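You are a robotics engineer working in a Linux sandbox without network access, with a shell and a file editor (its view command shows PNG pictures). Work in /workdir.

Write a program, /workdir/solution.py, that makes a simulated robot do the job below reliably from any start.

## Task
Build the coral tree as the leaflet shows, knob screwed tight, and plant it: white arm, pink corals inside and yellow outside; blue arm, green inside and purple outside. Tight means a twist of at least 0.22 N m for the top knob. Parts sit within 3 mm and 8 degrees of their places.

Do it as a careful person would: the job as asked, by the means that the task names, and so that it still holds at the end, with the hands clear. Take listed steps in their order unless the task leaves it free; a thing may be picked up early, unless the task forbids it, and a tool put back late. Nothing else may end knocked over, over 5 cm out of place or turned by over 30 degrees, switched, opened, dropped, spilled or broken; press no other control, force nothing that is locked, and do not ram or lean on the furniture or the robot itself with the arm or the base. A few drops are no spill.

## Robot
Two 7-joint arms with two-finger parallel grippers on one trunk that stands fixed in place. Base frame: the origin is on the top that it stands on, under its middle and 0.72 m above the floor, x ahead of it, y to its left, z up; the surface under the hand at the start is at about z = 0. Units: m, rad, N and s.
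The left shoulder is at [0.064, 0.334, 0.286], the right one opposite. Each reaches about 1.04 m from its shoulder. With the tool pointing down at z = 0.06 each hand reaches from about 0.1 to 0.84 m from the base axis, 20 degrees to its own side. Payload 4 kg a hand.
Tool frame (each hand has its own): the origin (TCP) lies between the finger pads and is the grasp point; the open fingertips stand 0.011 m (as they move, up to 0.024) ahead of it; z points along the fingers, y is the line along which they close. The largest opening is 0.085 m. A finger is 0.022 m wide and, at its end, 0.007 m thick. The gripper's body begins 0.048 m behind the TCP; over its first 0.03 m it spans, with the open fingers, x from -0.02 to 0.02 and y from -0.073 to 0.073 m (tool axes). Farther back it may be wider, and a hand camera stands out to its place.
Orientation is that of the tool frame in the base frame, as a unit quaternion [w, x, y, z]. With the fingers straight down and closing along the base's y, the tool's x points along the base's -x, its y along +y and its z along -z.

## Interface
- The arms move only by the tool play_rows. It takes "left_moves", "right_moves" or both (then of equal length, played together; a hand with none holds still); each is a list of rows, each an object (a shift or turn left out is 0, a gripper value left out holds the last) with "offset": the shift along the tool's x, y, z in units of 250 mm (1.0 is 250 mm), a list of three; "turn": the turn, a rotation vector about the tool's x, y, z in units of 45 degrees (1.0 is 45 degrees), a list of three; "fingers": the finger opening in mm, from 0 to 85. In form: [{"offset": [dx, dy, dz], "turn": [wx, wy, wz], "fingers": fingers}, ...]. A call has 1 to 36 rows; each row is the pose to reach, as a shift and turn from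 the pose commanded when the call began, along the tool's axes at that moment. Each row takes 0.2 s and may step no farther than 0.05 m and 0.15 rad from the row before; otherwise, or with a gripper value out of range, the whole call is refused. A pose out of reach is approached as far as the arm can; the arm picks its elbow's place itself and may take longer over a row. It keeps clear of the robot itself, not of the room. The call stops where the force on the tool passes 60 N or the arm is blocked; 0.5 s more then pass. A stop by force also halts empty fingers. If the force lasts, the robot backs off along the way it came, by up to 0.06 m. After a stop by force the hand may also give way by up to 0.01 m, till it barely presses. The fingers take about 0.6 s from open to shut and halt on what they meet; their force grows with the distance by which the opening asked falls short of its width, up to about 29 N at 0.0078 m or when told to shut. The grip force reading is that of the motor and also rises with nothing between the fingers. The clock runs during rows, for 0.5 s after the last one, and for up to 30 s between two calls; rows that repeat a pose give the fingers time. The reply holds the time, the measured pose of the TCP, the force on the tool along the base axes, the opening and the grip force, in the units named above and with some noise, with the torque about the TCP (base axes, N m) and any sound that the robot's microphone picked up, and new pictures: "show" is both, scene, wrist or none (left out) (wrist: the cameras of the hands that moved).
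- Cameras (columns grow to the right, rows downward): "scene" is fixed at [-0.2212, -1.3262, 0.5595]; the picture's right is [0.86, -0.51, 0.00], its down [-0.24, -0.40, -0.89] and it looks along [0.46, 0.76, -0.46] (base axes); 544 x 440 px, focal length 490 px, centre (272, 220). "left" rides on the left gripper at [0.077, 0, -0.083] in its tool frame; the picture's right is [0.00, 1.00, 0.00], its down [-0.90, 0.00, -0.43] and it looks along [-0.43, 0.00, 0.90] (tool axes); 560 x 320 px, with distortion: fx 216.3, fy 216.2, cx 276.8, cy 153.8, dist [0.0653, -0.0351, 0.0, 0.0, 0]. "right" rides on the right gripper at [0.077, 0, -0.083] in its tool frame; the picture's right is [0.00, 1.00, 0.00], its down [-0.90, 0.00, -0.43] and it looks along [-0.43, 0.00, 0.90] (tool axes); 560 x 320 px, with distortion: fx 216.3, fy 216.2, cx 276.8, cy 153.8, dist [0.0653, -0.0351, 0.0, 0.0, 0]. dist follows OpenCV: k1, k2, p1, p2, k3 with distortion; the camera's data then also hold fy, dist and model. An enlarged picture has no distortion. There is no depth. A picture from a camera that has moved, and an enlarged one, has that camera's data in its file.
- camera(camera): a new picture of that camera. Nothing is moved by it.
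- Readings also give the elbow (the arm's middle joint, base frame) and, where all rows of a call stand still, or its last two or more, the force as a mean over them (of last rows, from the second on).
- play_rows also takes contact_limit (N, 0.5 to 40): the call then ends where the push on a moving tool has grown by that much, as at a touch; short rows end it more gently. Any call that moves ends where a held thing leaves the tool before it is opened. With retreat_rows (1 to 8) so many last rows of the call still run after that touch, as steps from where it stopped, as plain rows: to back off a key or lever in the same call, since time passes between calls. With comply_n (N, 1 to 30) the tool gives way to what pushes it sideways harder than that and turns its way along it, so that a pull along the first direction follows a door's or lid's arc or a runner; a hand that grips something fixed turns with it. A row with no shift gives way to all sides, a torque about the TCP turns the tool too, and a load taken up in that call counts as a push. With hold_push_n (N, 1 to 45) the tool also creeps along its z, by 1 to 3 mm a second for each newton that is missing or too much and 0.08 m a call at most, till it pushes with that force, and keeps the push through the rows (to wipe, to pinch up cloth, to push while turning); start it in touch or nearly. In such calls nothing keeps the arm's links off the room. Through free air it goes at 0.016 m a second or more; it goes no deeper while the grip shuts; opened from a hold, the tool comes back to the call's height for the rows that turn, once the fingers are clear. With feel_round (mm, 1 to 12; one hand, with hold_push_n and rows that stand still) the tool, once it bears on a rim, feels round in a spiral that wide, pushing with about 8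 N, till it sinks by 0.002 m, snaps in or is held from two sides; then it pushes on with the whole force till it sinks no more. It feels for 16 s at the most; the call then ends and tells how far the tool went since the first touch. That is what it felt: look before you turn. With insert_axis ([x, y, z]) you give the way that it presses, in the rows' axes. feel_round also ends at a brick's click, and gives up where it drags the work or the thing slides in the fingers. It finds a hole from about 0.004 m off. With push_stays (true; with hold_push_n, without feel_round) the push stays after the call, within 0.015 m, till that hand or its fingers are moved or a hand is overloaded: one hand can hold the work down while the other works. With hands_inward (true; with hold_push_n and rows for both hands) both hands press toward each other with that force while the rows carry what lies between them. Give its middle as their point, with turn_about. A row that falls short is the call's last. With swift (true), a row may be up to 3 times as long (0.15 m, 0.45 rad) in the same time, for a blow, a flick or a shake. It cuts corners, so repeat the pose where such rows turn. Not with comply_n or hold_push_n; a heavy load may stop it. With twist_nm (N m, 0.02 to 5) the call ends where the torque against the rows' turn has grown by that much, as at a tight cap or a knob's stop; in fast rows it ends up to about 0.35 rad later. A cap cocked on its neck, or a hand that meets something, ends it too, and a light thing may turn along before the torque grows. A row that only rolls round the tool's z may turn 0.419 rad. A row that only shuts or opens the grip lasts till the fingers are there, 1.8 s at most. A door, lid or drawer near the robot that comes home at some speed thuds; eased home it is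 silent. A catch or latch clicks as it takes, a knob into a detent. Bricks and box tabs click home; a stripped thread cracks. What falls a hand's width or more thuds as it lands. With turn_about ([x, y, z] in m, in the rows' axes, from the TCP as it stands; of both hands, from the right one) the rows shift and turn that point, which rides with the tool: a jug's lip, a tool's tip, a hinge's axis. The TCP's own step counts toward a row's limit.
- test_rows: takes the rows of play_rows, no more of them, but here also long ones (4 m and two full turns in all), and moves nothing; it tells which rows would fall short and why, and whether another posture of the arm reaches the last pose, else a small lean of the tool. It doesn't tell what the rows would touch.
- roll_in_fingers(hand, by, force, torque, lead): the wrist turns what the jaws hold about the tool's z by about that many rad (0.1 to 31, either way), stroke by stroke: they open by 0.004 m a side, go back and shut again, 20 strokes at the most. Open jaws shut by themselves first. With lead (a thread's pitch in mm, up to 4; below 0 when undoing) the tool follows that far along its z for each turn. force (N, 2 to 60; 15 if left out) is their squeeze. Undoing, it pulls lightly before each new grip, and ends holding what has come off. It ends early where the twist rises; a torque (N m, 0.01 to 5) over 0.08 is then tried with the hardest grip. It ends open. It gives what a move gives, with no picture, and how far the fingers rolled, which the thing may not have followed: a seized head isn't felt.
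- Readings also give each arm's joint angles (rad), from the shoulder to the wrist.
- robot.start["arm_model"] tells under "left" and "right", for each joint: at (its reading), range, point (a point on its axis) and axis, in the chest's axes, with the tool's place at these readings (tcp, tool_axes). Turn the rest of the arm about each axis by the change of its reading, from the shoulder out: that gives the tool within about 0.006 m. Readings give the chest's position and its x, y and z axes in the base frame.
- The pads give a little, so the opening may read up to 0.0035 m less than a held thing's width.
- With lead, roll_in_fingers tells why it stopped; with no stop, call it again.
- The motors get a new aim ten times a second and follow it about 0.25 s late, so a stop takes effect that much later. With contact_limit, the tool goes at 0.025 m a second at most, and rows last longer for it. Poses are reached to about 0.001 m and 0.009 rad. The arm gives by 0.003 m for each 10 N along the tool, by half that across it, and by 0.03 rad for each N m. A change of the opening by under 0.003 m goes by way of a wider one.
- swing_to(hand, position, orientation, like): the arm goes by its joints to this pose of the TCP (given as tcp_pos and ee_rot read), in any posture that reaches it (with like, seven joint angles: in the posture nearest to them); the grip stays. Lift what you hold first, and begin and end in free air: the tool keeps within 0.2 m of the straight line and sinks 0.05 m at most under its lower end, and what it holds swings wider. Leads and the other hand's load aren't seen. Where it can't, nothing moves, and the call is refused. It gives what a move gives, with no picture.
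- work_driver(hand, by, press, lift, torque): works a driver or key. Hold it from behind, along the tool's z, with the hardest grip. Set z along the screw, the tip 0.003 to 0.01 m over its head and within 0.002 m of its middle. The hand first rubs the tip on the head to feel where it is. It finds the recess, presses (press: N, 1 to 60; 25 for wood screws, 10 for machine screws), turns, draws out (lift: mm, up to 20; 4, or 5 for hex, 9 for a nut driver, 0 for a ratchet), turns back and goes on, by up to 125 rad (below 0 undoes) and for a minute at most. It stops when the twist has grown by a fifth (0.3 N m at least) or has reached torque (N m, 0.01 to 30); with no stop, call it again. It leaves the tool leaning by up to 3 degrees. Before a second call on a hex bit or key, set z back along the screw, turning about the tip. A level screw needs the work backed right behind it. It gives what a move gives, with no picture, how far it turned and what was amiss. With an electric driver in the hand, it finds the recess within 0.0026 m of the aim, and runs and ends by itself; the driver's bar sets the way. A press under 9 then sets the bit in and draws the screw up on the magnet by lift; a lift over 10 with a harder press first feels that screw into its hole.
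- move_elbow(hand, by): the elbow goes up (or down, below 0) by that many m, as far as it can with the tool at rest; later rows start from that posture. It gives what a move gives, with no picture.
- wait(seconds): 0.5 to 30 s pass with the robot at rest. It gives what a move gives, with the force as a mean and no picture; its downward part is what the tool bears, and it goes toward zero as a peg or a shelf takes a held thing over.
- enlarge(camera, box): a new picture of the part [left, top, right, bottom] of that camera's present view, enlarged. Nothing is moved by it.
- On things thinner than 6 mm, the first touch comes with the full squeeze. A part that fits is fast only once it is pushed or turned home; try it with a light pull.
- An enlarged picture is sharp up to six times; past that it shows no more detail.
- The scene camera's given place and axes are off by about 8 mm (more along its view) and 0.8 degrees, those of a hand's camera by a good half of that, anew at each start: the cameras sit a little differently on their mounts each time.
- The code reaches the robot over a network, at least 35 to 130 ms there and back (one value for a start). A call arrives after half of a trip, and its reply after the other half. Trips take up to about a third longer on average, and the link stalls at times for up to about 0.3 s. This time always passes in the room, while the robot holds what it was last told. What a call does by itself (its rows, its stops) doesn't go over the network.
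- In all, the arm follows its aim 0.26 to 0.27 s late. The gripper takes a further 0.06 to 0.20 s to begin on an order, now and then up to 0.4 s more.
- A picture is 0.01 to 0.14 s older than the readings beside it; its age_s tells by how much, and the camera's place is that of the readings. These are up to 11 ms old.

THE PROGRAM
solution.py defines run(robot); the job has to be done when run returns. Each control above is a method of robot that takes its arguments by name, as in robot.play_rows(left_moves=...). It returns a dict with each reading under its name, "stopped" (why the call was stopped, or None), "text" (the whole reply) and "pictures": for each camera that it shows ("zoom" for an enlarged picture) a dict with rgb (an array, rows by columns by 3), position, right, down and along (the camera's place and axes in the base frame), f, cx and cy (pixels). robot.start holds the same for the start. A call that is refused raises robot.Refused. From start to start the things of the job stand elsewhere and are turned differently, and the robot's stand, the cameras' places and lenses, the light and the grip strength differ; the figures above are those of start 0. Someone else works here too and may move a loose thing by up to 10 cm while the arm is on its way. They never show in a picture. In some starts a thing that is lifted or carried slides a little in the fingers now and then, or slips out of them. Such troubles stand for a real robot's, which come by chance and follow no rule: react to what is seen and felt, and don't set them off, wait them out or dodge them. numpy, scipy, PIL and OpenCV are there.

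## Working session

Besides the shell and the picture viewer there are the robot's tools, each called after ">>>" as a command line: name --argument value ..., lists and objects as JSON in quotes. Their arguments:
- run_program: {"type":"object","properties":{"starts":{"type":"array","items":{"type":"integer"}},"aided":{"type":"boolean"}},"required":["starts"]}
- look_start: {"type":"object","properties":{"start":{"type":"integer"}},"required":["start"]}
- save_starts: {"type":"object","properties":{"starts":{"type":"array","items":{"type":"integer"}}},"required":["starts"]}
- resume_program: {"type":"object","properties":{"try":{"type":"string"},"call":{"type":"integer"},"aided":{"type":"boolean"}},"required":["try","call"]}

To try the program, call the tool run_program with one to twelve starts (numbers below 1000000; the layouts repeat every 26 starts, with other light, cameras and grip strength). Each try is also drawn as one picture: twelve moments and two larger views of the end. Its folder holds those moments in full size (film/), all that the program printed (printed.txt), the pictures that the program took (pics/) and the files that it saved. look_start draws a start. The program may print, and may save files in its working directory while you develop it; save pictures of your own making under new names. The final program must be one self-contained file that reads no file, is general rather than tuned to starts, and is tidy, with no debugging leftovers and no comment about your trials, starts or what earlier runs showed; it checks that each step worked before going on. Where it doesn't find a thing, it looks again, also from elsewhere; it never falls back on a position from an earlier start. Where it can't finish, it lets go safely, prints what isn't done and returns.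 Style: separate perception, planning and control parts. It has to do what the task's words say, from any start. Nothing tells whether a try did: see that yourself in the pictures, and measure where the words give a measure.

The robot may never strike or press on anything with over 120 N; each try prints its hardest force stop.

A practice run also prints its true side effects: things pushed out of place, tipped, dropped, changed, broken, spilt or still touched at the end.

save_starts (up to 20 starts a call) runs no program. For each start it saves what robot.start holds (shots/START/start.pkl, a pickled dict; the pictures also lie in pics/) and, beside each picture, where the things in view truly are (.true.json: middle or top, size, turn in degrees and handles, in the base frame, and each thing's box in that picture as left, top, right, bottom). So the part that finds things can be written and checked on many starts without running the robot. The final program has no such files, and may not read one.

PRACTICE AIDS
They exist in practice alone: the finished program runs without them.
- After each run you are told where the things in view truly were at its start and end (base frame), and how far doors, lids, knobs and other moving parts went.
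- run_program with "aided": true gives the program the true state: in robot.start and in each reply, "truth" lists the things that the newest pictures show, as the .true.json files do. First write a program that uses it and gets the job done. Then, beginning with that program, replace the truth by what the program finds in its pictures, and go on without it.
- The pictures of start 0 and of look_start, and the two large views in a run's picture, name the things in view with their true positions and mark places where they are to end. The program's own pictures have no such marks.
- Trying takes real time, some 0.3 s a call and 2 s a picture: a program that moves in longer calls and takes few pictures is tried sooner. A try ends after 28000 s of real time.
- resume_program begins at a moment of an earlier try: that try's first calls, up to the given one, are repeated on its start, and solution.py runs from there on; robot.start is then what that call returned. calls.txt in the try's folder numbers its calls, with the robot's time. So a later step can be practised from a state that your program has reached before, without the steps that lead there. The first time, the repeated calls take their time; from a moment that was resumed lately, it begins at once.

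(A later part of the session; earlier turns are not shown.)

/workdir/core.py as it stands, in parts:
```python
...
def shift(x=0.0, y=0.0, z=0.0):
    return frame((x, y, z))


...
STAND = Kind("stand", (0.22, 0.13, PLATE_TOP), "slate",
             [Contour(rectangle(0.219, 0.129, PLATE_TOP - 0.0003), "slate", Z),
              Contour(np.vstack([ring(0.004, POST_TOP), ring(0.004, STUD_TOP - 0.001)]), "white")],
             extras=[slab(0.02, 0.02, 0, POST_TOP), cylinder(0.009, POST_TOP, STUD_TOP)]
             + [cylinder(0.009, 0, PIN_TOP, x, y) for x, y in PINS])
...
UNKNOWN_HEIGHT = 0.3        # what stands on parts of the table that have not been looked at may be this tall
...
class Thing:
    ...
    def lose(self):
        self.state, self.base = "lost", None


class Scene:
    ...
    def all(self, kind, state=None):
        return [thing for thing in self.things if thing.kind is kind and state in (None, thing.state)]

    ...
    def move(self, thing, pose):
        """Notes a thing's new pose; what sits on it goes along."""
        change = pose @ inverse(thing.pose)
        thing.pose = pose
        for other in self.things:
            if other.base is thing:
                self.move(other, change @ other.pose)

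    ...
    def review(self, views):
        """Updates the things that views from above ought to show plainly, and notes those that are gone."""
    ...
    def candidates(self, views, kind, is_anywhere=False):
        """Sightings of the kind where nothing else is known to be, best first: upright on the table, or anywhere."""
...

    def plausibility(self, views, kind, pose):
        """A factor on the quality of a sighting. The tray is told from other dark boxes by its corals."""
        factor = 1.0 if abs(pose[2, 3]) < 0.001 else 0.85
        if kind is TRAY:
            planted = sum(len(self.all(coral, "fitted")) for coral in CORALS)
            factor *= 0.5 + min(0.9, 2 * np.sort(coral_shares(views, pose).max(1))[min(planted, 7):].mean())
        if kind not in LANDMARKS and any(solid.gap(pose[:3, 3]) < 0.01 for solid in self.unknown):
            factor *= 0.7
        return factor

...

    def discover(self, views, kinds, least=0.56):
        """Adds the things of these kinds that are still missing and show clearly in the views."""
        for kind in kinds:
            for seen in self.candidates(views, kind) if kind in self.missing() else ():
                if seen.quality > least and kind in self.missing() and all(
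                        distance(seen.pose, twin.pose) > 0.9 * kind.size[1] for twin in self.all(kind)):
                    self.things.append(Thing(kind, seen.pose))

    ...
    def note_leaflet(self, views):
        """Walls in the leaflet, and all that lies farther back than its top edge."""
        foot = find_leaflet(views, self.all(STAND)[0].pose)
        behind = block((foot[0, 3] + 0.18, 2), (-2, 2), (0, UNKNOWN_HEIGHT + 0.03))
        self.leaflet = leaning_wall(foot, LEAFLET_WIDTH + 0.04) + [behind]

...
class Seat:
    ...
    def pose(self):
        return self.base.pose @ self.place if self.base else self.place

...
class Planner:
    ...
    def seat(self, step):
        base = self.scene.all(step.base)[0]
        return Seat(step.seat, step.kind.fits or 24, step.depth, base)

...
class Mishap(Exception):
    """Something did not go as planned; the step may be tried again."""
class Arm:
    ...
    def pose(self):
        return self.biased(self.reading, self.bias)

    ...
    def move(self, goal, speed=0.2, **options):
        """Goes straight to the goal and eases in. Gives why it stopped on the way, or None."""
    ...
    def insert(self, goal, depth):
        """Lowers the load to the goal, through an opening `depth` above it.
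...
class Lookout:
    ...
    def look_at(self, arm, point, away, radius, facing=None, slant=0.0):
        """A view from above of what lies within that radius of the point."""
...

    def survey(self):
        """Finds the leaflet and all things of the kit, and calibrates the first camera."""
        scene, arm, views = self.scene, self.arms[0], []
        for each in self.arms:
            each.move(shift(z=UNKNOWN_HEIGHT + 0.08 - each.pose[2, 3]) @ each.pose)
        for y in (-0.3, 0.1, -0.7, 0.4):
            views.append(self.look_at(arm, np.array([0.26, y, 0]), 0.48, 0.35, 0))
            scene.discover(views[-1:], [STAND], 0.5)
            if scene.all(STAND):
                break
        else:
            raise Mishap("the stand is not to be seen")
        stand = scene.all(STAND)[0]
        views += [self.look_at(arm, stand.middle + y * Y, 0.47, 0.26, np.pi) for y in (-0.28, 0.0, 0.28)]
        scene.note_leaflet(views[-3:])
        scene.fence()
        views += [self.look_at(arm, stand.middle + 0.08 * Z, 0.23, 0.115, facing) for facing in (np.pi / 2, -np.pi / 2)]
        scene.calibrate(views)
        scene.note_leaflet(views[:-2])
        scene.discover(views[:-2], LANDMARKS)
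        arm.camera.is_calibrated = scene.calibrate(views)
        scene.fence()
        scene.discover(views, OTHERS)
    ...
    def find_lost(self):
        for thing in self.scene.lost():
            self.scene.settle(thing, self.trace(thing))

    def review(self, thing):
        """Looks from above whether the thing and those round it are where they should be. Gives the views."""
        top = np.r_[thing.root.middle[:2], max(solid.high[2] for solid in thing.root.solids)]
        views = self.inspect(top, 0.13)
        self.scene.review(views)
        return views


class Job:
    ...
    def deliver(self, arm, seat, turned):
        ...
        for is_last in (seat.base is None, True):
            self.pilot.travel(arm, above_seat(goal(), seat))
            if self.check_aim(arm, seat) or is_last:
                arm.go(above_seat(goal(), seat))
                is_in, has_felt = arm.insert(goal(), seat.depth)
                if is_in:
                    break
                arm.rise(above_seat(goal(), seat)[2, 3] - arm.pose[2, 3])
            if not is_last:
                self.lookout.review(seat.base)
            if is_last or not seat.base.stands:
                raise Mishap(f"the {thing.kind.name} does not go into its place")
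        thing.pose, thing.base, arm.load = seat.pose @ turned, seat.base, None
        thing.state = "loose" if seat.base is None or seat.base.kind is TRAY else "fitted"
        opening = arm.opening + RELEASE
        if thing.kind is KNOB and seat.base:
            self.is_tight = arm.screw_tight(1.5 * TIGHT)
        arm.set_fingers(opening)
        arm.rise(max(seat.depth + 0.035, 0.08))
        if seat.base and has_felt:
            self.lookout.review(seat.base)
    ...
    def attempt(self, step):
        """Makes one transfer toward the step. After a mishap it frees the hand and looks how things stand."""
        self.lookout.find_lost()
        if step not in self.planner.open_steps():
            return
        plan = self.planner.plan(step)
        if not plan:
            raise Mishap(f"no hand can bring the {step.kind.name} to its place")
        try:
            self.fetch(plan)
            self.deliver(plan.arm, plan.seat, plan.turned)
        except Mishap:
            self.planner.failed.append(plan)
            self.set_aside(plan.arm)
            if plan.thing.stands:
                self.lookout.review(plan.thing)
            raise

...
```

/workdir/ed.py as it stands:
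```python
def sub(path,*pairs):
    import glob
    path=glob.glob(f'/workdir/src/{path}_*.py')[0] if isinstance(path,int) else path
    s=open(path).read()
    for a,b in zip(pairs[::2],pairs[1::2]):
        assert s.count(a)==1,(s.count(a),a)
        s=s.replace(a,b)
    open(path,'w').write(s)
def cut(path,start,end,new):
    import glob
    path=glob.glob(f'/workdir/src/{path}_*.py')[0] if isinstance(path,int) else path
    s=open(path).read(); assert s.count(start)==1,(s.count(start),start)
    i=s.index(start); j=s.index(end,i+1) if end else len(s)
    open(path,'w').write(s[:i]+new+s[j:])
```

```bash
cd /workdir && cat src/1_geometry.py && cat logx.py dropx.py && cat dev.py && cat ed.py lg.sh ev.sh rsurvey.py
```

```text
"""Builds the coral tree as its leaflet shows, screws the knob tight and plants the corals.

The file has six parts: geometry, the kit, perception, planning, control and the job itself.
Poses are 4 x 4 matrices in the base frame unless said otherwise; units are m, rad, N and N m.
"""
import itertools
import math
from contextlib import contextmanager, suppress
from dataclasses import dataclass, field, replace
from functools import lru_cache

import cv2
import numpy as np
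from scipy.optimize import least_squares, linear_sum_assignment
from scipy.spatial.transform import Rotation

# ======================================================================================
# Geometry
# ======================================================================================

X, Y, Z = np.eye(3)
DEGREE = np.pi / 180


def frame(position=(0, 0, 0), rotation=None):
    pose = np.eye(4)
    pose[:3, 3] = position
    if rotation is not None:
        pose[:3, :3] = rotation
    return pose


def shift(x=0.0, y=0.0, z=0.0):
    return frame((x, y, z))


def turn(vector):
    return frame(rotation=cv2.Rodrigues(np.asarray(vector, float))[0])


def twist(six):
    """The pose given by a shift and a rotation vector."""
    return frame(six[:3]) @ turn(six[3:])


def on_table(x, y, yaw=0.0, z=0.0):
    return twist((x, y, z, 0, 0, yaw))


def inverse(pose):
    return frame(-pose[:3, 3] @ pose[:3, :3], pose[:3, :3].T)


def apply(pose, points):
    return np.asarray(points) @ pose[:3, :3].T + pose[:3, 3]


def rotation_vector(pose):
    return Rotation.from_matrix(pose[:3, :3]).as_rotvec()


def distance(a, b):
    return float(np.linalg.norm(a[:3, 3] - b[:3, 3]))


def angle(a, b):
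    return float(np.arccos(np.clip((np.sum(a[:3, :3] * b[:3, :3]) - 1) / 2, -1, 1)))


def step_between(a, b):
    """The shift and rotation vector that lead from a to b, in a's axes."""
    step = inverse(a) @ b
    return np.r_[step[:3, 3], rotation_vector(step)]


def straight(a, b):
    """Poses along the straight way from a to b."""
    n = math.ceil(max(distance(a, b) / 0.02, angle(a, b) / 0.12, 1))
    step = step_between(a, b)
    return [a @ twist(step * k / n) for k in range(n + 1)]


def pointing_down(yaw, tilt=0.0):
    """Tool axes with the fingers down; a positive tilt brings the camera over the fingertips."""
    return turn(Z * yaw) @ turn(Y * (np.pi + tilt))


def ring(radius, z, x=0.0, y=0.0, corners=24):
    a = np.arange(corners) * 2 * np.pi / corners
    return np.c_[x + radius * np.cos(a), y + radius * np.sin(a), np.full(corners, z)]


def rectangle(length, width, z):
    return np.array([(a * length / 2, b * width / 2, z) for a, b in ((1, 1), (-1, 1), (-1, -1), (1, -1))])


def ball(centre, radius):
    k = np.arange(160) + 0.5
    z = 1 - k / 80
    flat = np.sqrt(1 - z * z)
    return np.add(centre, radius * np.c_[flat * np.cos(2.39996 * k), flat * np.sin(2.39996 * k), z])


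class Solid:
    """A box or an upright cylinder, kept as ten planes so that many are tested at once."""

    NORMALS = np.vstack([ring(1, 0, corners=8), Z, -Z])

    def __init__(self, pose, size, is_round=False):
        self.pose, self.size, self.is_round = pose, np.array(size, float), is_round
        reach = np.abs(self.NORMALS) @ self.size / 2
        if is_round:
            reach[:8] = self.size[0] / 2
        normals = self.NORMALS @ pose[:3, :3].T
        self.planes = np.c_[normals, -reach - normals @ pose[:3, 3]].astype(np.float32)
        half = np.abs(pose[:3, :3]) @ self.size / 2
        self.low, self.high = pose[:3, 3] - half, pose[:3, 3] + half

    def moved(self, pose):
        return Solid(pose @ self.pose, self.size, self.is_round)

    def grown(self, margin):
        return Solid(self.pose, self.size + 2 * margin, self.is_round)

    def corners(self):
        shape = ring(0.5, 0, corners=12) if self.is_round else rectangle(1, 1, 0)
        return apply(self.pose, np.vstack([shape - Z / 2, shape + Z / 2]) * self.size)

    def gap(self, points):
        """A lower bound of each point's distance; below zero inside."""
        flat = np.reshape(points, (-1, 3)).astype(np.float32)
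        return (self.planes[:, :3] @ flat.T + self.planes[:, 3:]).max(0).reshape(np.shape(points)[:-1])

    def spheres(self, largest=0.010):
        """Rows of (x, y, z, radius) that fill the solid and mark its corners."""
        radius = min(largest, self.size.min() / 2)
        room = self.size / 2 - radius
        axes = [np.linspace(-r, r, int(np.ceil(2 * r / (1.6 * radius) - 1e-6)) + 1) for r in room]
        centres = np.array(list(itertools.product(*axes)))
        if self.is_round:
            out = np.linalg.norm(centres[:, :2], axis=1, keepdims=True)
            centres[:, :2] *= np.minimum(1, room[0] / (out + 1e-9))
        return np.vstack([np.insert(apply(self.pose, centres), 3, radius, axis=1),
                          np.insert(self.corners(), 3, 0, axis=1)])


def block(xs, ys, zs):
    spans = np.array([xs, ys, zs], float)
    return Solid(frame(spans.mean(1)), np.ptp(spans, axis=1))


def slab(length, width, foot, top, x=0.0, y=0.0, is_round=False):
    return Solid(shift(x, y, (foot + top) / 2), (length, width, top - foot), is_round)


def cylinder(diameter, foot, top, x=0.0, y=0.0):
    return slab(diameter, diameter, foot, top, x, y, is_round=True)


def rod(start, end, diameter):
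    along = np.subtract(end, start)
    axes = Rotation.align_vectors([along], [Z])[0].as_matrix()
    return Solid(frame(start + along / 2, axes), (diameter, diameter, np.linalg.norm(along)), is_round=True)


def hidden(eye, points, solids, margin=0.0):
    """For each point, whether one of the solids, grown by the margin, stands between it and the eye."""
    if not solids or not len(points):
        return np.zeros(len(points), bool)
    planes = np.array([s.planes for s in solids], float)
    at_eye = (planes[..., :3] @ eye + planes[..., 3] - margin)[..., None]
    slope = planes[..., :3] @ (points - eye).T + 1e-12
    crossing = -at_eye / slope
    enter = np.where(slope < 0, crossing, 0).max(1)
    leave = np.where(slope > 0, crossing, 1).min(1)
    return (np.maximum(enter, 0) < np.minimum(leave, 0.985)).any(0)

import pickle as _pk, time as _tm, traceback as _tb, sys as _sys
np.set_printoptions(precision=2, suppress=True, linewidth=220)
_LOG = {"pics": [], "events": []}
_F = None
_T = [0.0]
def log(*a):
    print("%6.1f" % _T[0], *a, file=_F, flush=True)
def lean(pose): return math.acos(np.clip(pose[2, 2], -1, 1))
def _p(T):
    return "%s yaw %.1f lean %.1f" % (np.round(T[:3, 3] * 1e3, 1), math.degrees(math.atan2(T[1, 0], T[0, 0])), math.degrees(lean(T)))
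def _wrap(cls, name, after):
    f = getattr(cls, name)
    def g(self, *a, **k):
        t = _tm.time()
        try:
            r = f(self, *a, **k)
        except Exception as e:
            log("!!", name, repr(e)[:300]); raise
        after(self, r, a, k, _tm.time() - t)
        return r
    setattr(cls, name, g)
class _Spy:
    def __init__(s, r): s._r = r
    def __getattr__(s, n):
        f = getattr(s._r, n)
        if n in ("start", "Refused"): return f
        def g(**k):
            try: r = f(**k)
            except s._r.Refused as e: log("!! refused:", str(e)[:400]); raise
            _Spy.n += 1; _Spy.last = r
            _T[0] = r.get("t", _T[0])
            extra = [l for l in r["text"].split("\n") if not l.startswith(("left", "right", "chest", "t:", "truth", "hardest", "stops so") + ("stopped",) * (n == "play_rows"))]
            if extra and n != "enlarge": log("   text:", extra)
            return r
        return g
_Spy.n = 0
def _state(a):
    return "#%d %s %s err %s F %s M %s op %.1f q %s" % (_Spy.n, a.side[0], _p(a.pose), np.round((a.reading - a.aim)[:3, 3] * 1e3, 1), np.array(_Spy.last[a.side + "_force"]), a.torque, a.opening * 1e3, a.joints)
_wrap(Arm, "play", lambda a, r, x, k, t: log("  play", len(x[0]), k or "", _state(a), r or ""))
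_wrap(Arm, "swing", lambda a, r, x, k, t: log("  swing", _state(a), "" if r else "!! REFUSED %s" % x[0]))
def _pic(a, v, x, k, t):
    p = dict(_Spy.last["pictures"]["zoom"]); v.number = len(_LOG["pics"])
    p.update(hand=a.side, opening=a.opening, joints=a.joints, truth=_Spy.last.get("truth"), call=_Spy.n, error=a.camera.error.copy(), gains=a.camera.gains,
             tag="/".join(f.name for f in _tb.extract_stack()[-6:-2] if f.name != "g")[-28:],
             things=[(t.kind.name, t.pose.copy(), t.state) for t in _JOB[0].scene.things], load=a.load and (a.load.kind.name, a.in_hand.copy()))
    _LOG["pics"].append(p); log("  pic", v.number, p["tag"], "bias", a.bias * 1e3)
_wrap(Arm, "photograph", _pic)
_JOB = []
_wrap(Job, "__init__", lambda j, *a: _JOB.append(j))
_wrap(Scene, "candidates", lambda s, r, a, k, t: log("candidates", a[1].name, "%.1fs" % t, [(round(float(x.quality), 2), _p(x.pose)[:-9]) for x in r[:4]]))
_locate = locate
def locate(view, kind, pose, blockers=(), *a, **k):
    seen = _locate(view, kind, pose, blockers, *a, **k)
    name = _sys._getframe(1).f_code.co_name
    if name in ("locate_held", "update_by_hole", "is_at_hand"): _seen(name, view, kind, pose, blockers, seen)
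    return seen
_wrap(Scene, "sight", lambda s, r, a, k, t: _seen("sight%d" % len(a[0]), a[0][0], a[1].kind, a[1].pose, s.blockers(a[1]), r))
def _seen(name, view, kind, pose, blockers, seen):
        d = inverse(view.tool) @ seen.pose @ inverse(pose) @ view.tool
        m = apply(seen.pose, kind.middle) - apply(pose, kind.middle)
        log("    seen", kind.name, name, "q %.2f sight %.2f col %.2f" % (seen.quality, seen.in_sight, colour_share(view, kind, seen.pose, blockers)), "d", m * 1e3, "tool", m @ view.tool[:3, :3] * 1e3, "rot", rotation_vector(d) / DEGREE)
_wrap(Scene, "lacks", lambda s, r, a, k, t: log("    lacks", a[1].kind.name, r, crown_shares(a[0], [a[1].pose], s.blockers(a[1]))))
_wrap(Thing, "lose", lambda s, *a: log("LOST", s.kind.name))
_wrap(Scene, "review", lambda s, *a: log("    reviewed", [(t.kind.name, _p(t.pose)[:-9]) for t in s.things if t.kind in ARMS + (STAND, TRAY)]))
_wrap(Job, "deliver", lambda *a: None)
_wrap(Job, "fetch", lambda *a: None)
_wrap(Job, "build", lambda *a: None)
_check = Arm.check_grip
def _checked(a, stopped):
    try:
        _check(a, stopped)
    except Mishap:
        log("DROP", _state(a), _Spy.last["stopped"]); raise
Arm.check_grip = _checked
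def _plan(p):
    return "%s %s tilt %.0f off %.0f gap %.0f cost %.2f (pick %.2f) from %s to %s" % (p.thing.kind.name, p.arm.side, math.degrees(math.asin(p.grip.tool[2, 0])), p.grip.tool[0, 3] * 1e3, (p.pick.opening - p.grip.width) * 500, p.cost, p.pick.cost, _p(p.thing.pose), _p(p.seat.pose @ p.turned))
_f = Job.fetch
def _fetch(j, p):
    log("FETCH", _plan(p)); _LOG["events"].append((_Spy.n, _snap(j))); return _f(j, p)
Job.fetch = _fetch
def _snap(j):
    s = j.scene
    return dict(things=[(t.kind.name, t.pose.copy(), s.things.index(t.base) if t.base else None, t.state) for t in s.things], span=s.span,
                leaflet=[(x.pose, x.size) for x in s.leaflet], unknown=[(x.pose, x.size) for x in s.unknown],
                arms=[(dict(a.camera.__dict__), a.is_parked, a.bias, a.aim) for a in j.arms])
_run = run
def run(robot):
    global _F
    _F = open("log.txt", "w"); t = _tm.time()
    _LOG["start"] = robot.start
    try:
        _run(_Spy(robot))
    except BaseException:
        print(_tb.format_exc()[-900:]); log(_tb.format_exc())
    finally:
        _pk.dump(_LOG, open("log.pkl", "wb"))
        print("sim %.0f s, real %.0f s, %d calls, %d pictures" % (_T[0], _tm.time() - t, _Spy.n, len(_LOG["pics"])))
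def _experiment(self):
    self.lookout.survey(); sc=self.scene; pl=self.planner; rng=np.random.default_rng(int(sc.things[1].pose[0,3]*1e6))
    self.lookout.review(sc.all(TRAY)[0])
    todo=[(t,'table') for k in (KNOB,LONG_COLLAR,SHORT_COLLAR,TAG) for t in sc.all(k)]
    todo+=[(sc.all(k)[0],'table') for k in CORALS]+[(sc.all(k)[1],'hole' if n==0 else 'tray') for n,k in enumerate(CORALS)]
    for thing,where in todo:
        try:
            seats=pl.free_places(Thing(TAG,thing.pose),{}); pl.arms=self.arms
            plan=next(p for p in (pl.transfer(thing,Seat(shift(z=.03)@s.place,24)) for s in seats) if p)
            self.fetch(plan); arm=plan.arm; side=np.zeros(3)
            if where=='table':
                self.pilot.travel(arm,shift(z=.07)@plan.seat.pose@plan.turned@inverse(arm.in_hand))
            if where!='hole':
                a=rng.uniform(0,6.28); side=np.array([math.cos(a),math.sin(a),0])*(.012 if where=='table' else .004)
            start=arm.pose; arm.go(frame(-3*side*(where=='table'))@start); arm.load=None
            rot=rng.normal(size=3)*.03*(where!='hole')
            arm.play([np.r_[side@start[:3,:3],rot]*k for k in range(1,6)],arm.opening+.02)
            thing.lose(); log('FORCED',thing.kind.name,where)
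            self.lookout.glance(thing.middle*(1,1,0),.45,.24)
            T=_Spy.last['truth']; T=T['things'] if isinstance(T,dict) else T
            t=min((x for x in T if x['name']==thing.kind.name),key=lambda x:np.linalg.norm(x['centre']-thing.middle*(1,1,0)),default=None)
            log('TRUTH',t); c=np.array(t['centre']) if t else thing.middle*(1,1,0)
            self.lookout.inspect(c,.07)
            thing.pose=frame(c*(1,1,0)+Z*(.022 if where!='table' else 0)); thing.state='loose'
        except (Mishap,StopIteration) as e: log('!! skipped',thing.kind.name,repr(e))
Job.build=_experiment
import pickle,time,json,glob,sys
from core import *
from show import sheet
np.set_printoptions(precision=2,suppress=True,linewidth=200)
NOM=frame((.077,0,-.083),Rotation.from_matrix(np.array([[0,1,0],[-.9023,0,-.4311],[-.4311,0,.9023]]).T).as_matrix())
def mkview(p,cam):
    tool=camera_place(p)@inverse(NOM); f,k,b=hand_shape(p['opening'])
    return View(p,cam,tool,[s.moved(tool) for s in f+k])
def draw(view,items,scale=1):
    im=cv2.resize(view.raw,None,fx=scale,fy=scale,interpolation=cv2.INTER_CUBIC)
    for name,s in items:
        for e in s.edges:
            if e.view is not view or not len(e.points): continue
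            uv=view.project(apply(s.pose,e.points))
            for u,w in zip(uv,e.strength*(abs(e.misses(s.pose))<1.5)):
                u=np.round((u+.5)*scale-.5).astype(int)
                if 0<=u[1]<im.shape[0] and 0<=u[0]<im.shape[1]: im[u[1],u[0]]=(0,255,0) if w>.5 else (255,0,0)
            cv2.putText(im,'%s%.2f'%(name,s.quality),tuple((uv.mean(0)*scale).astype(int)+(8,-8)),0,.4,(255,0,255),1)
    return im
KINDS=[STAND,TRAY,WEIGHT,SHORT_COLLAR,LONG_COLLAR,WHITE_ARM,BLUE_ARM,TAG,KNOB]
def lean(pose): return math.acos(np.clip(pose[2, 2], -1, 1))
class FakeRobot:
    class Refused(Exception): pass
def load(run):
    d=(glob.glob(f'runs/{run}') or glob.glob(f'runs/{run}*'))[0]; G=pickle.load(open(d+'/log.pkl','rb'))
    r=FakeRobot(); r.start=G['start']; job=Job(r)
    return G,job
def view_of(G,job,i,own_calibration=True):
    p=G['pics'][i]; arm=[a for a in job.arms if a.side==p['hand']][0]
    if own_calibration: arm.camera.error=p['error']
    arm.camera.gains=next((q['gains'] for q in G['pics'][i:] if q['hand']==p['hand'] and q['gains'] is not None),None)
    tool=camera_place(p)@inverse(CAMERA_MOUNT); f,k,b=hand_shape(p['opening'])
    v=View(p,arm.camera,tool,[s.moved(tool) for s in f+k]+arm.kinematics.links(p['joints'])[1:4]); v.number=i
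    return v
def P(T): return "%s yaw %.1f lean %.1f" % (np.round(T[:3, 3] * 1e3, 1), math.degrees(math.atan2(T[1, 0], T[0, 0])), math.degrees(lean(T)))
BYNAME={k.name:k for k in KIT}
def wire(view,im,solids,col=(255,255,0),scale=1):
    for s in solids:
        c=s.corners(); n=len(c)//2
        for a,b in [(i,(i+1)%n) for i in range(n)]+[(n+i,n+(i+1)%n) for i in range(n)]+[(i,i+n) for i in range(n)]*(n==4):
            pts=np.linspace(c[a],c[b],20); pts=pts[(pts-view.eye)@view.pose[:3,2]>.02]
            if len(pts)>1: cv2.polylines(im,[((view.project(pts)+.5)*scale-.5).round().astype(np.int32)],False,col,1)
    return im
def truths(G):
    T={}
    for p in [G['start']]+G['pics']:
        t=p.get('truth') or []
        for x in (t['things'] if isinstance(t,dict) else t): T[(x['name'],tuple(x['centre']))]=x
    return list(T.values())
def err(thing,T):
    n={'stand':'tree foot'}.get(thing.kind.name,thing.kind.name)
    c=[t for t in T if n in t['name']]
    if not c: return '?'
    t=min(c,key=lambda t:np.linalg.norm(t['centre'][:2]-thing.pose[:2,3]))
    return '%.1f,%.1f,%.0f'%(*((thing.pose[:2,3]-t['centre'][:2])*1e3),(math.degrees(math.atan2(thing.pose[1,0],thing.pose[0,0]))-t['yaw']+45)%90-45)
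def snap(j):
    s = j.scene
    return dict(things=[(t.kind.name, t.pose.copy(), s.things.index(t.base) if t.base else None, t.state) for t in s.things], span=s.span,
                leaflet=[(x.pose, x.size) for x in s.leaflet], unknown=[(x.pose, x.size) for x in s.unknown])
def restore(job,S):
    s=job.scene; s.things=[Thing(BYNAME[n],p.copy(),None,st) for n,p,b,st in S['things']]
    for t,(n,p,b,st) in zip(s.things,S['things']): t.base=None if b is None else s.things[b]
    s.span=S['span']; s.leaflet=[Solid(*x) for x in S['leaflet']]; s.unknown=[Solid(*x) for x in S['unknown']]
def scene_at(G,job,i):
    """the scene as it was known when picture i was taken"""
    p=G['pics'][i]; S=[s for n,s in G['events'] if n<=p['call']]
    restore(job,(S or [G['events'][0][1]])[-1]); s=job.scene
    for t,(n,pose,st) in zip(s.things,p['things']):
        t.pose,t.state=pose.copy(),st
        if st=='held': t.base=None
    return view_of(G,job,i)
def tr(p):
    t=p.get('truth') or []
    return t['things'] if isinstance(t,dict) else t
def RUNS(*pats): return [r[5:] for r in sorted(sum([glob.glob('runs/'+p+'*') for p in pats or ('018','02')],[])) if glob.glob(r+'/log.pkl')]
def hovers(kinds,*pats):
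    """(run,i,job,view,thing,true pose,is_close) for the pictures taken in fetch"""
    for run in RUNS(*pats):
        G,job=load(run)
        for i,p in enumerate(G['pics']):
            if p['tag'].endswith('/fetch'):
                T=camera_place(p)@inverse(CAMERA_MOUNT)
                n=min((x for x in p['things'] if x[2]=='loose' and x[0] not in('stand','tray')),key=lambda x:np.linalg.norm((x[1]-T)[:2,3]))
                if BYNAME[n[0]] not in kinds: continue
                v=scene_at(G,job,i); t=min(job.scene.all(BYNAME[n[0]]),key=lambda t:distance(t.pose,n[1]))
                c=[x for x in tr(p) if x['name']==n[0] and np.linalg.norm(x['centre'][:2]-t.pose[:2,3])<.02]
                yield run,i,job,v,t,(on_table(*c[0]['centre'][:2],math.radians(c[0]['yaw']),t.pose[2,3]) if c else None),T[2,3]-t.pose[2,3]<.07
def crop(v,im,pt,r=.04,n=200):
    c=v.project(pt); s=v.scale(pt)*r; k=im.shape[1]/v.raw.shape[1]
    M=np.array([[2*s*k/n,0,(c[0]+.5-s)*k],[0,2*s*k/n,(c[1]+.5-s)*k]])
    return cv2.warpAffine(im,M,(n,n),flags=cv2.WARP_INVERSE_MAP|cv2.INTER_LINEAR)
def sub(path,*pairs):
    import glob
    path=glob.glob(f'/workdir/src/{path}_*.py')[0] if isinstance(path,int) else path
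    s=open(path).read()
    for a,b in zip(pairs[::2],pairs[1::2]):
        assert s.count(a)==1,(s.count(a),a)
        s=s.replace(a,b)
    open(path,'w').write(s)
def cut(path,start,end,new):
    import glob
    path=glob.glob(f'/workdir/src/{path}_*.py')[0] if isinstance(path,int) else path
    s=open(path).read(); assert s.count(start)==1,(s.count(start),start)
    i=s.index(start); j=s.index(end,i+1) if end else len(s)
    open(path,'w').write(s[:i]+new+s[j:])
#!/bin/bash
# lg.sh RUN [from-pattern]
sed -n "/${2:-FETCH}/,\$p" runs/$1/log.txt | sed -e 's/ q \[.*\]//' -e 's/bias.*//' -e 's/  */ /g' -e 's/\[ /[/g' -e 's/ \]/]/g' -e "s/'contact_limit'/cl/" -e 's/the force on the tool changed by as much as was asked/CONTACT/' | sed '/Traceback/,$d' | sed -e "s/, 'insert_axis[^}]*}/}/" | cut -c1-${3:-200}
#!/bin/bash
# ev.sh RUN : only the notable lines
./lg.sh $1 FETCH 330 | grep -E "FETCH|!!|DROP|stopped|feel_round|went since|fell short|candidates|LOST" | grep -v -E "roll_in|twist_nm" | sed -e 's/err \[[^]]*\] //' -e 's/; the commanded pose.*//' -e 's/ lean [0-9.]*//g' -e "s/'hold_push_n': 8, //" -e "s/, 'insert_axis.*}/}/" -e 's/ cost.*from/ from/' | cut -c1-${2:-200}
from dev import *
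import core,os
if os.environ.get('OLD'): TRAY.contours[0].cues='dark'
cand=Scene.candidates; R={}
def c2(s,views,kind,*a):
    r=cand(s,views,kind,*a); R[kind]=r; return r
Scene.candidates=c2
for run in RUNS(*sys.argv[1:]):
    G,job=load(run); T=[t for p in [G['start']]+G['pics'][:9] for t in tr(p)]
    idx=[i for i,p in enumerate(G['pics']) if 'survey' in p.get('tag','') or 'listcomp' in p.get('tag','') and p['hand']=='right'][1:] or list(range(1,len(G['pics'])))
    it=iter(idx); job.lookout.look_at=lambda *a:view_of(G,job,next(it),False); Arm.move=lambda *a:None
    def h(kind,*a): raise Mishap('hunt '+kind.name)
    job.lookout.hunt=h; R.clear(); out=''
    try: job.lookout.survey()
    except (Mishap,StopIteration) as e: out=repr(e)
    for k in (TRAY,WEIGHT,SHORT_COLLAR,LONG_COLLAR):
        n=KIT.count(k); r=R.get(k,[]); out+=' | %s %s/%s'%(k.name[:4],' '.join('%.2f'%s.quality for s in r[:n]),' '.join('%.2f'%s.quality for s in r[n:n+1]))
        if k is TRAY and r:
            C=np.array([t['centre'] for t in T if 'coral' in t['name'] and t['centre'][2]<.05]); H=(r[0].pose@TRAY_HOLES)[:,:2,3]; d=np.linalg.norm(C[:,None,:2]-H,axis=2).min(0)
            out+=' err %.1f %.1f'%(d.mean()*1e3,d.max()*1e3)+(' 2nd at %.0f'%(1e3*distance(r[0].pose,r[1].pose)) if r[1:] else '')
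    print(run,out,flush=True)
```

```bash
cd /workdir && cp -r src tmp/src_023 && cat ov.py && grep -v "play\|swing" runs/023_start15/log.txt | cut -c1-220 | head -50
```

```text
from dev import *
G,job=load(sys.argv[1]); ims=[]; L=G['pics']; idx=[i for i in eval(sys.argv[2]) if i<len(L)]
a=sys.argv[3:]+[None]*3
for i in idx:
    v=view_of(G,job,i); im=v.raw.copy(); p=L[i]
    if a[2]!='load':
      for n,pose,st in p['things']:
        if st!='held': wire(v,im,[s.moved(pose) for s in BYNAME[n].solids[:1 if BYNAME[n] in CORALS else 3]])
    if p['load']: wire(v,im,[s.moved(v.tool@p['load'][1]) for s in BYNAME[p['load'][0]].solids[:1]],(255,0,0))
    ims.append(im)
sheet(ims,'tmp/a.png',int(a[0] or 4),float(a[1] or .7),[str(i) for i in idx])
  24.2   pic 0 build/survey/look_at bias [ 0.78 -0.22  0.35 -1.11 -0.95  0.2 ]
  24.2   pic 1 build/survey/look_at bias [ 0.78 -0.22  0.35 -1.11 -0.96  0.13]
  24.2 candidates stand 0.7s [(0.52, '[ 292.7 -481.9    0. ] yaw 90.3')]
  29.2   pic 2 build/survey/look_at bias [ 0.46 -0.02  0.61 -1.75 -0.66  0.67]
  31.3   pic 3 build/survey/look_at bias [ 0.26 -0.32  0.61 -0.75 -3.04  0.56]
  39.5   pic 4 build/survey/look_at bias [ 0.38 -0.34 -0.   -0.68 -0.7   0.2 ]
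  45.4   pic 5 build/survey/look_at bias [ 0.69 -0.06  0.41 -0.79 -1.38  0.41]
  56.3   pic 6 build/survey/look_at bias [ 0.44 -0.21 -0.01 -1.72  0.01 -0.76]
  56.3 candidates blue arm 0.7s [(0.86, '[ 305.4 -814.5    0. ] yaw 171.3'), (0.4, '[ 330.5 -818.2    0. ] yaw 171.3')]
  56.3 candidates white arm 1.0s [(0.85, '[ 372.4 -919.9    0. ] yaw 171.2')]
  56.3 candidates number tag 0.9s [(0.75, '[ 423.7 -712.3    0. ] yaw 14.5')]
  56.3 candidates top knob 0.2s [(0.7, '[ 282.9 -309.7    0. ] yaw -10.3')]
  56.3 candidates tray 1.1s [(0.61, '[ 379.4 -152.     0. ] yaw 169.8'), (0.26, '[324.8 302.3   0. ] yaw 90.4'), (0.22, '[ 373.8 -118.3    0. ] yaw 3.8'), (0.17, '[268.5 248.2   0. ] yaw 1.6')]
  56.3 candidates ballast weight 3.0s [(0.86, '[ 208.5 -328.6    0. ] yaw -13.7'), (0.83, '[ 410.5 -384.4    0. ] yaw 147.0'), (0.44, '[ 225.  -333.4    0. ] yaw 164.6'), (0.27, '[ 316.6 -739.8    0. ] yaw 85.3')]
  56.3 candidates long collar 1.5s [(0.86, '[ 325.8 -674.7    0. ] yaw 6.9'), (0.8, '[ 227.3 -670.8    0. ] yaw -2.5'), (0.34, '[ 301.1 -678.7    0. ] yaw 10.6'), (0.19, '[ 298.7 -651.2    0. ] yaw 2.2')]
  56.3 candidates short collar 1.2s [(0.67, '[ 308. -725.    0.] yaw 86.5'), (0.34, '[357.2 -84.2   0. ] yaw 6.3'), (0.33, '[  522.9 -1171.3     0. ] yaw 26.2'), (0.31, '[370.4 198.5   0. ] yaw -18.0')]
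  71.7   pic 7 eview/inspect/glance/look_at bias [ 0.68 -0.37  0.07  0.72 -0.84 -1.38]
  85.9   pic 8 eview/inspect/glance/look_at bias [-0.05  0.02  0.58 -0.94 -1.14  0.55]
  85.9     seen tray sight2 q 0.55 sight 0.97 col 0.86 d [-1.21 -0.35  0.  ] tool [ 0.28 -1.22  0.13] rot [-0.04  0.    0.08]
  85.9     reviewed [('stand', '[ 292.7 -481.9    0. ] yaw 90.3'), ('blue arm', '[ 303.9 -811.1    0. ] yaw 171.1'), ('white arm', '[ 369.7 -915.6    0. ] yaw 171.1'), ('tray', '[ 379.  -158.1    0. ] yaw 168.9')]
  85.9 FETCH ballast weight right tilt -12 off -0 gap 11 cost 0.93 (pick 0.30) from [ 410.5 -384.4    0. ] yaw 147.0 lean 0.0 to [ 293.  -553.9   12. ] yaw 0.3 lean 0.0
  97.1   pic 9 attempt/_fetch/fetch bias [ 0.51 -0.26  0.34 -1.04 -0.75  0.77]
  97.1     seen ballast weight sight1 q 0.77 sight 1.00 col 0.99 d [0.05 2.77 0.  ] tool [ 2.29 -1.48 -0.49] rot [-0.03 -0.   -0.15]
 102.1   pic 10 attempt/_fetch/fetch bias [ 0.48  0.08  0.47 -1.74 -1.01  0.9 ]
 102.1     seen ballast weight is_at_hand q 0.59 sight 1.00 col 1.00 d [-0.07  0.8   0.  ] tool [ 0.63 -0.49 -0.13] rot [-0.1  -0.   -0.46]
 112.9   pic 11 attempt/deliver/check_aim bias [ 0.48 -0.23  0.37  0.19 -2.71  0.86]
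 112.9     seen stand sight1 q 0.32 sight 0.37 col 0.77 d [-1.3   1.28  0.  ] tool [-1.26  1.29  0.26] rot [-0.04  0.   -0.18]
 117.7   pic 12 eview/inspect/glance/look_at bias [ 0.72  0.2  -0.17 -1.58 -2.37  0.43]
 126.1   pic 13 eview/inspect/glance/look_at bias [ 0.73 -0.16  0.09 -1.58 -1.65  1.66]
 126.1     seen stand sight2 q 0.34 sight 0.96 col 0.51 d [-2.22  1.06  0.  ] tool [-2.23  0.2  -1.04] rot [ 0.07  0.   -0.15]
 126.1 LOST stand
 126.1     seen number tag sight1 q 0.94 sight 1.00 col 1.00 d [1.21 0.81 0.  ] tool [ 0.57 -1.31  0.26] rot [ 0.19  0.   -0.41]
 126.1     seen top knob sight1 q 0.93 sight 1.00 col 0.77 d [-0.9   0.48  0.  ] tool [ 0.78 -0.54  0.37] rot [  5.27  -0.02 -11.3 ]
 126.1     seen ballast weight sight2 q 0.67 sight 1.00 col 0.89 d [-0.17 -0.32  0.  ] tool [0.01 0.36 0.01] rot [ 0.07  0.   -0.15]
 126.1     seen long collar sight1 q 0.94 sight 1.00 col 1.00 d [1.8  0.29 0.  ] tool [ 1.28 -1.16  0.59] rot [-0.19 -0.    0.42]
 126.1     seen long collar sight1 q 0.93 sight 1.00 col 1.00 d [1.77 0.16 0.  ] tool [ 1.31 -1.03  0.61] rot [-0.01 -0.    0.02]
 126.1     seen short collar sight1 q 0.86 sight 0.92 col 0.89 d [1.32 0.77 0.  ] tool [ 0.68 -1.33  0.31] rot [-0.12 -0.    0.26]
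 126.1     reviewed [('stand', '[ 292.7 -481.9    0. ] yaw 90.3'), ('blue arm', '[ 303.9 -811.1    0. ] yaw 171.1'), ('white arm', '[ 369.7 -915.6    0. ] yaw 171.1'), ('tray', '[ 379.  -158.1    0. ] yaw 168.9')]
 126.1 !! deliver Mishap('the ballast weight does not go into its place')
 137.9   pic 14 set_aside/deliver/check_aim bias [ 0.57 -0.28  0.44 -0.53 -0.   -0.15]
 156.7   pic 15 eview/inspect/glance/look_at bias [ 0.83  0.1   0.41 -1.48 -0.98  0.8 ]
 173.1   pic 16 eview/inspect/glance/look_at bias [ 0.38 -0.34  0.44 -1.03 -1.4  -0.27]
 173.1     seen ballast weight sight2 q 0.44 sight 1.00 col 1.00 d [-1.91  1.08  0.  ] tool [0.02 2.2  0.  ] rot [-0.03  0.    0.06]
 173.1     reviewed [('stand', '[ 292.7 -481.9    0. ] yaw 90.3'), ('blue arm', '[ 303.9 -811.1    0. ] yaw 171.1'), ('white arm', '[ 369.7 -915.6    0. ] yaw 171.1'), ('tray', '[ 379.  -158.1    0. ] yaw 168.9')]
 173.1 candidates stand 0.0s []
 176.4   pic 17 unt/<genexpr>/glance/look_at bias [ 0.38 -0.57  0.59 -0.88  1.18  0.16]
 176.4 candidates stand 1.3s [(0.86, '[ 284.3 -517.7    0. ] yaw 90.3'), (0.48, '[ 284.6 -581.2    0. ] yaw 90.1'), (0.38, '[ 284.  -466.6    0. ] yaw 90.4')]
 180.6   pic 18 hunt/inspect/glance/look_at bias [ 0.57 -0.74  0.57 -0.23 -1.17  0.11]
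 196.2   pic 19 hunt/inspect/glance/look_at bias [ 0.63  0.04  0.47 -0.84 -0.13  0.59]
 196.2 candidates stand 2.4s [(0.83, '[ 285.  -518.2    0. ] yaw 90.2'), (0.43, '[ 285.3 -582.1    0. ] yaw 90.4'), (0.31, '[ 284.7 -453.2    0. ] yaw 90.1')]
```

```bash
cd /workdir && python ov.py 023_start15 "range(1,7)" 2 1
```

```text
(no output)
```

View /workdir/tmp/a.png

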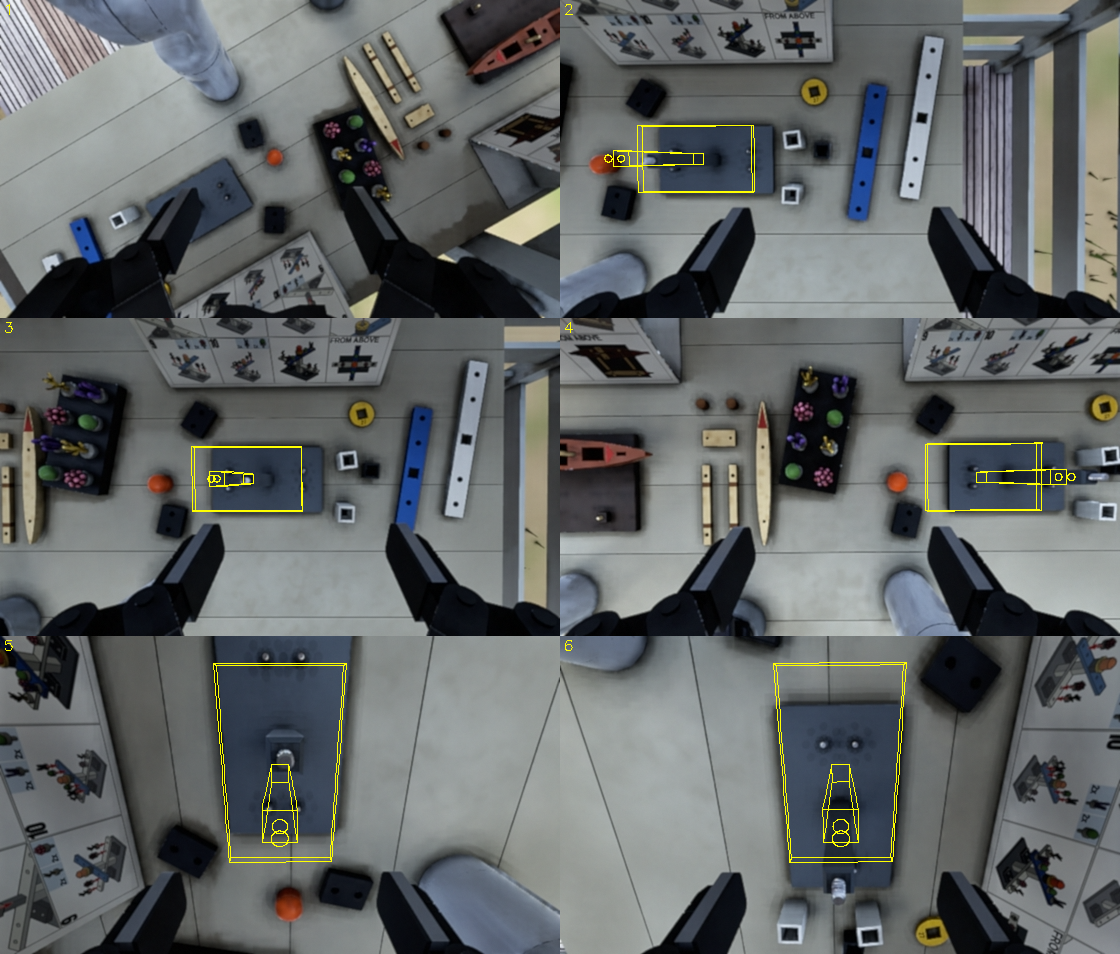

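```bash
cd /workdir && cat > tmp/e1.py <<'EOF'
import sys; sys.path.insert(0,'/workdir')
from ed import *
cut(7,'    def survey(self):','        scene.note_leaflet(views[-3:])','''    def find_stand(self, arm):
        """Looks along the table till the stand shows plainly. Gives the wide views of its surroundings."""
        for y in (-0.3, 0.1, -0.7, 0.4):
            views = [self.look_at(arm, np.array([0.26, y, 0]), 0.48, 0.35, 0)]
            glimpse = self.scene.plainest(views, STAND)
            if glimpse and glimpse.quality > 0.42:
                views += [self.look_at(arm, glimpse.pose[:3, 3] + aside * Y, 0.47, 0.26, np.pi) for aside in (-0.28, 0, 0.28)]
                seen = self.scene.plainest(views, STAND)
                if seen.quality > 0.56:
                    self.scene.things.append(Thing(STAND, seen.pose))
                    return views
        raise Mishap("the stand is not to be seen")

    def survey(self):
        """Finds the leaflet and all things of the kit, and calibrates the first camera."""
        scene, arm = self.scene, self.arms[0]
        for each in self.arms:
            each.move(shift(z=UNKNOWN_HEIGHT + 0.08 - each.pose[2, 3]) @ each.pose)
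        views = self.find_stand(arm)
        stand = scene.all(STAND)[0]
''')
sub(4,'''    def plausibility(self,''','''    def plainest(self, views, kind):
        """The best sighting of the kind in any single view, or None."""
        return max((seen for view in views for seen in self.candidates([view], kind)), key=lambda s: s.quality, default=None)

    def plausibility(self,''',
'def discover(self, views, kinds, least=0.56):','def discover(self, views, kinds):','if seen.quality > least and kind','if seen.quality > 0.56 and kind')
sub(7,'''            if not is_last:
                self.lookout.review(seat.base)
            if is_last or not seat.base.stands:
                raise Mishap(f"the {thing.kind.name} does not go into its place")
''','''            if is_last:
                raise Mishap(f"the {thing.kind.name} does not go into its place")
            self.lookout.review(seat.base)
            self.lookout.find_lost()
''','''        if not plan:
            raise''','''        if not plan:
            for thing in self.scene.all(step.kind, "loose"):
                thing.lose()
            raise''')
EOF
python tmp/e1.py && python build.py logx.py; cat t32.py; grep -h "candidates stand" runs/0{18,20,23}*/log.txt | awk '$1<60' | cut -c1-200
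```

```text
from dev import *
D=[]
for run in RUNS('018','020','023'):
    G,job=load(run); out=[]
    for i,p in enumerate(G['pics']):
        if not p['load']: continue
        kind=BYNAME[p['load'][0]]; tool=camera_place(p)@inverse(CAMERA_MOUNT); mid=apply(tool@p['load'][1],Z*(kind.corners[:,2].max()+kind.corners[:,2].min())/2)
        c=[t for t in tr(p) if t['name']==kind.name and np.linalg.norm(t['centre']-mid)<.03]
        if not c: continue
        d=(c[0]['centre']-mid); dt=d@tool[:3,:3]*1e3
        v=view_of(G,job,i); v.camera=Camera(); v.camera.error=p['error']; v.camera.gains=p['gains']; v.rgb=None; D.append((run,i,v,kind.name,p['load'][1],dt,c[0]['tilt']))
        if np.hypot(dt[0],dt[2])>2.2 and 'check_aim' in p['tag']: out.append('%d %s t%.0f x%.1f z%.1f tilt %d'%(i,kind.name[:4],math.degrees(math.asin(p['load'][1][0,2])),dt[0],dt[2],c[0]['tilt']))
    print(run,' | '.join(out))
pickle.dump(D,open('tmp/held.pkl','wb')); print(len(D))
  17.0 candidates stand 0.2s [(0.66, '[ 338.7 -158.1    0. ] yaw 89.9'), (0.37, '[ 337.9 -114.     0. ] yaw 89.8')]
  25.9 candidates stand 0.2s [(0.48, '[ 295.2 -489.8    0. ] yaw 90.8'), (0.36, '[ 250.4 -470.4    0. ] yaw -179.3')]
  29.2 candidates stand 0.2s [(0.89, '[ 296.4 -509.7    0. ] yaw 90.5'), (0.51, '[ 295.9 -452.6    0. ] yaw 90.7'), (0.49, '[ 296.8 -568.9    0. ] yaw 90.3')]
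  14.9 candidates stand 0.3s [(0.91, '[ 289.4 -124.     0. ] yaw 89.7'), (0.39, '[ 288.8 -198.2    0. ] yaw 89.4'), (0.37, '[289.8 -64.    0. ] yaw 89.7')]
  12.8 candidates stand 0.3s [(0.82, '[ 286.3 -528.6    0. ] yaw 89.9'), (0.38, '[ 286.5 -463.9    0. ] yaw 89.7'), (0.35, '[ 286.  -588.3    0. ] yaw 89.8')]
  15.0 candidates stand 0.2s [(0.9, '[ 288.  -125.7    0. ] yaw 90.3'), (0.41, '[ 288.4 -184.3    0. ] yaw 90.3'), (0.37, '[287.9 -70.5   0. ] yaw 90.4')]
  17.1 candidates stand 0.3s [(0.91, '[ 336.6 -162.8    0. ] yaw 90.1'), (0.45, '[ 336.4 -215.2    0. ] yaw 90.1'), (0.39, '[ 336.2 -104.1    0. ] yaw 90.2')]
  15.2 candidates stand 0.3s [(0.75, '[ 293.7 -119.5    0. ] yaw 89.8'), (0.38, '[ 294.3 -173.5    0. ] yaw 90.0')]
  23.2 candidates stand 0.6s [(0.89, '[ 289.2 -514.5    0. ] yaw 90.2'), (0.48, '[ 289.  -444.9    0. ] yaw 90.2')]
  14.1 candidates stand 0.3s [(0.92, '[ 293.5 -521.1    0. ] yaw 90.2'), (0.45, '[ 294.1 -589.3    0. ] yaw 90.1'), (0.4, '[ 293.6 -448.6    0. ] yaw 90.2')]
  12.3 candidates stand 0.2s [(0.66, '[240.   39.3   0. ] yaw 89.6'), (0.36, '[239.5  90.7   0. ] yaw 89.4')]
  12.4 candidates stand 0.3s [(0.91, '[ 289.1 -518.9    0. ] yaw 90.0'), (0.42, '[ 289.2 -458.2    0. ] yaw 90.1'), (0.42, '[ 289.2 -583.6    0. ] yaw 89.9')]
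  24.2 candidates stand 0.7s [(0.52, '[ 292.7 -481.9    0. ] yaw 90.3')]
  24.3 candidates stand 0.3s []
  27.9 candidates stand 0.3s [(0.6, '[ 283.1 -535.9    0. ] yaw 89.9')]
  16.6 candidates stand 0.3s [(0.85, '[ 340.9 -159.6    0. ] yaw 90.0'), (0.4, '[ 340.7 -102.5    0. ] yaw 89.9'), (0.39, '[ 340.6 -224.8    0. ] yaw 90.0')]
  16.4 candidates stand 0.9s [(0.92, '[ 344.  -172.2    0. ] yaw 89.4'), (0.42, '[ 343.2 -243.5    0. ] yaw 89.4'), (0.4, '[ 344.7 -112.1    0. ] yaw 89.3')]
  14.5 candidates stand 0.4s [(0.93, '[ 285.6 -115.4    0. ] yaw 89.8'), (0.46, '[285.6 -68.5   0. ] yaw 89.9'), (0.41, '[ 285.3 -180.8    0. ] yaw 89.9')]
```

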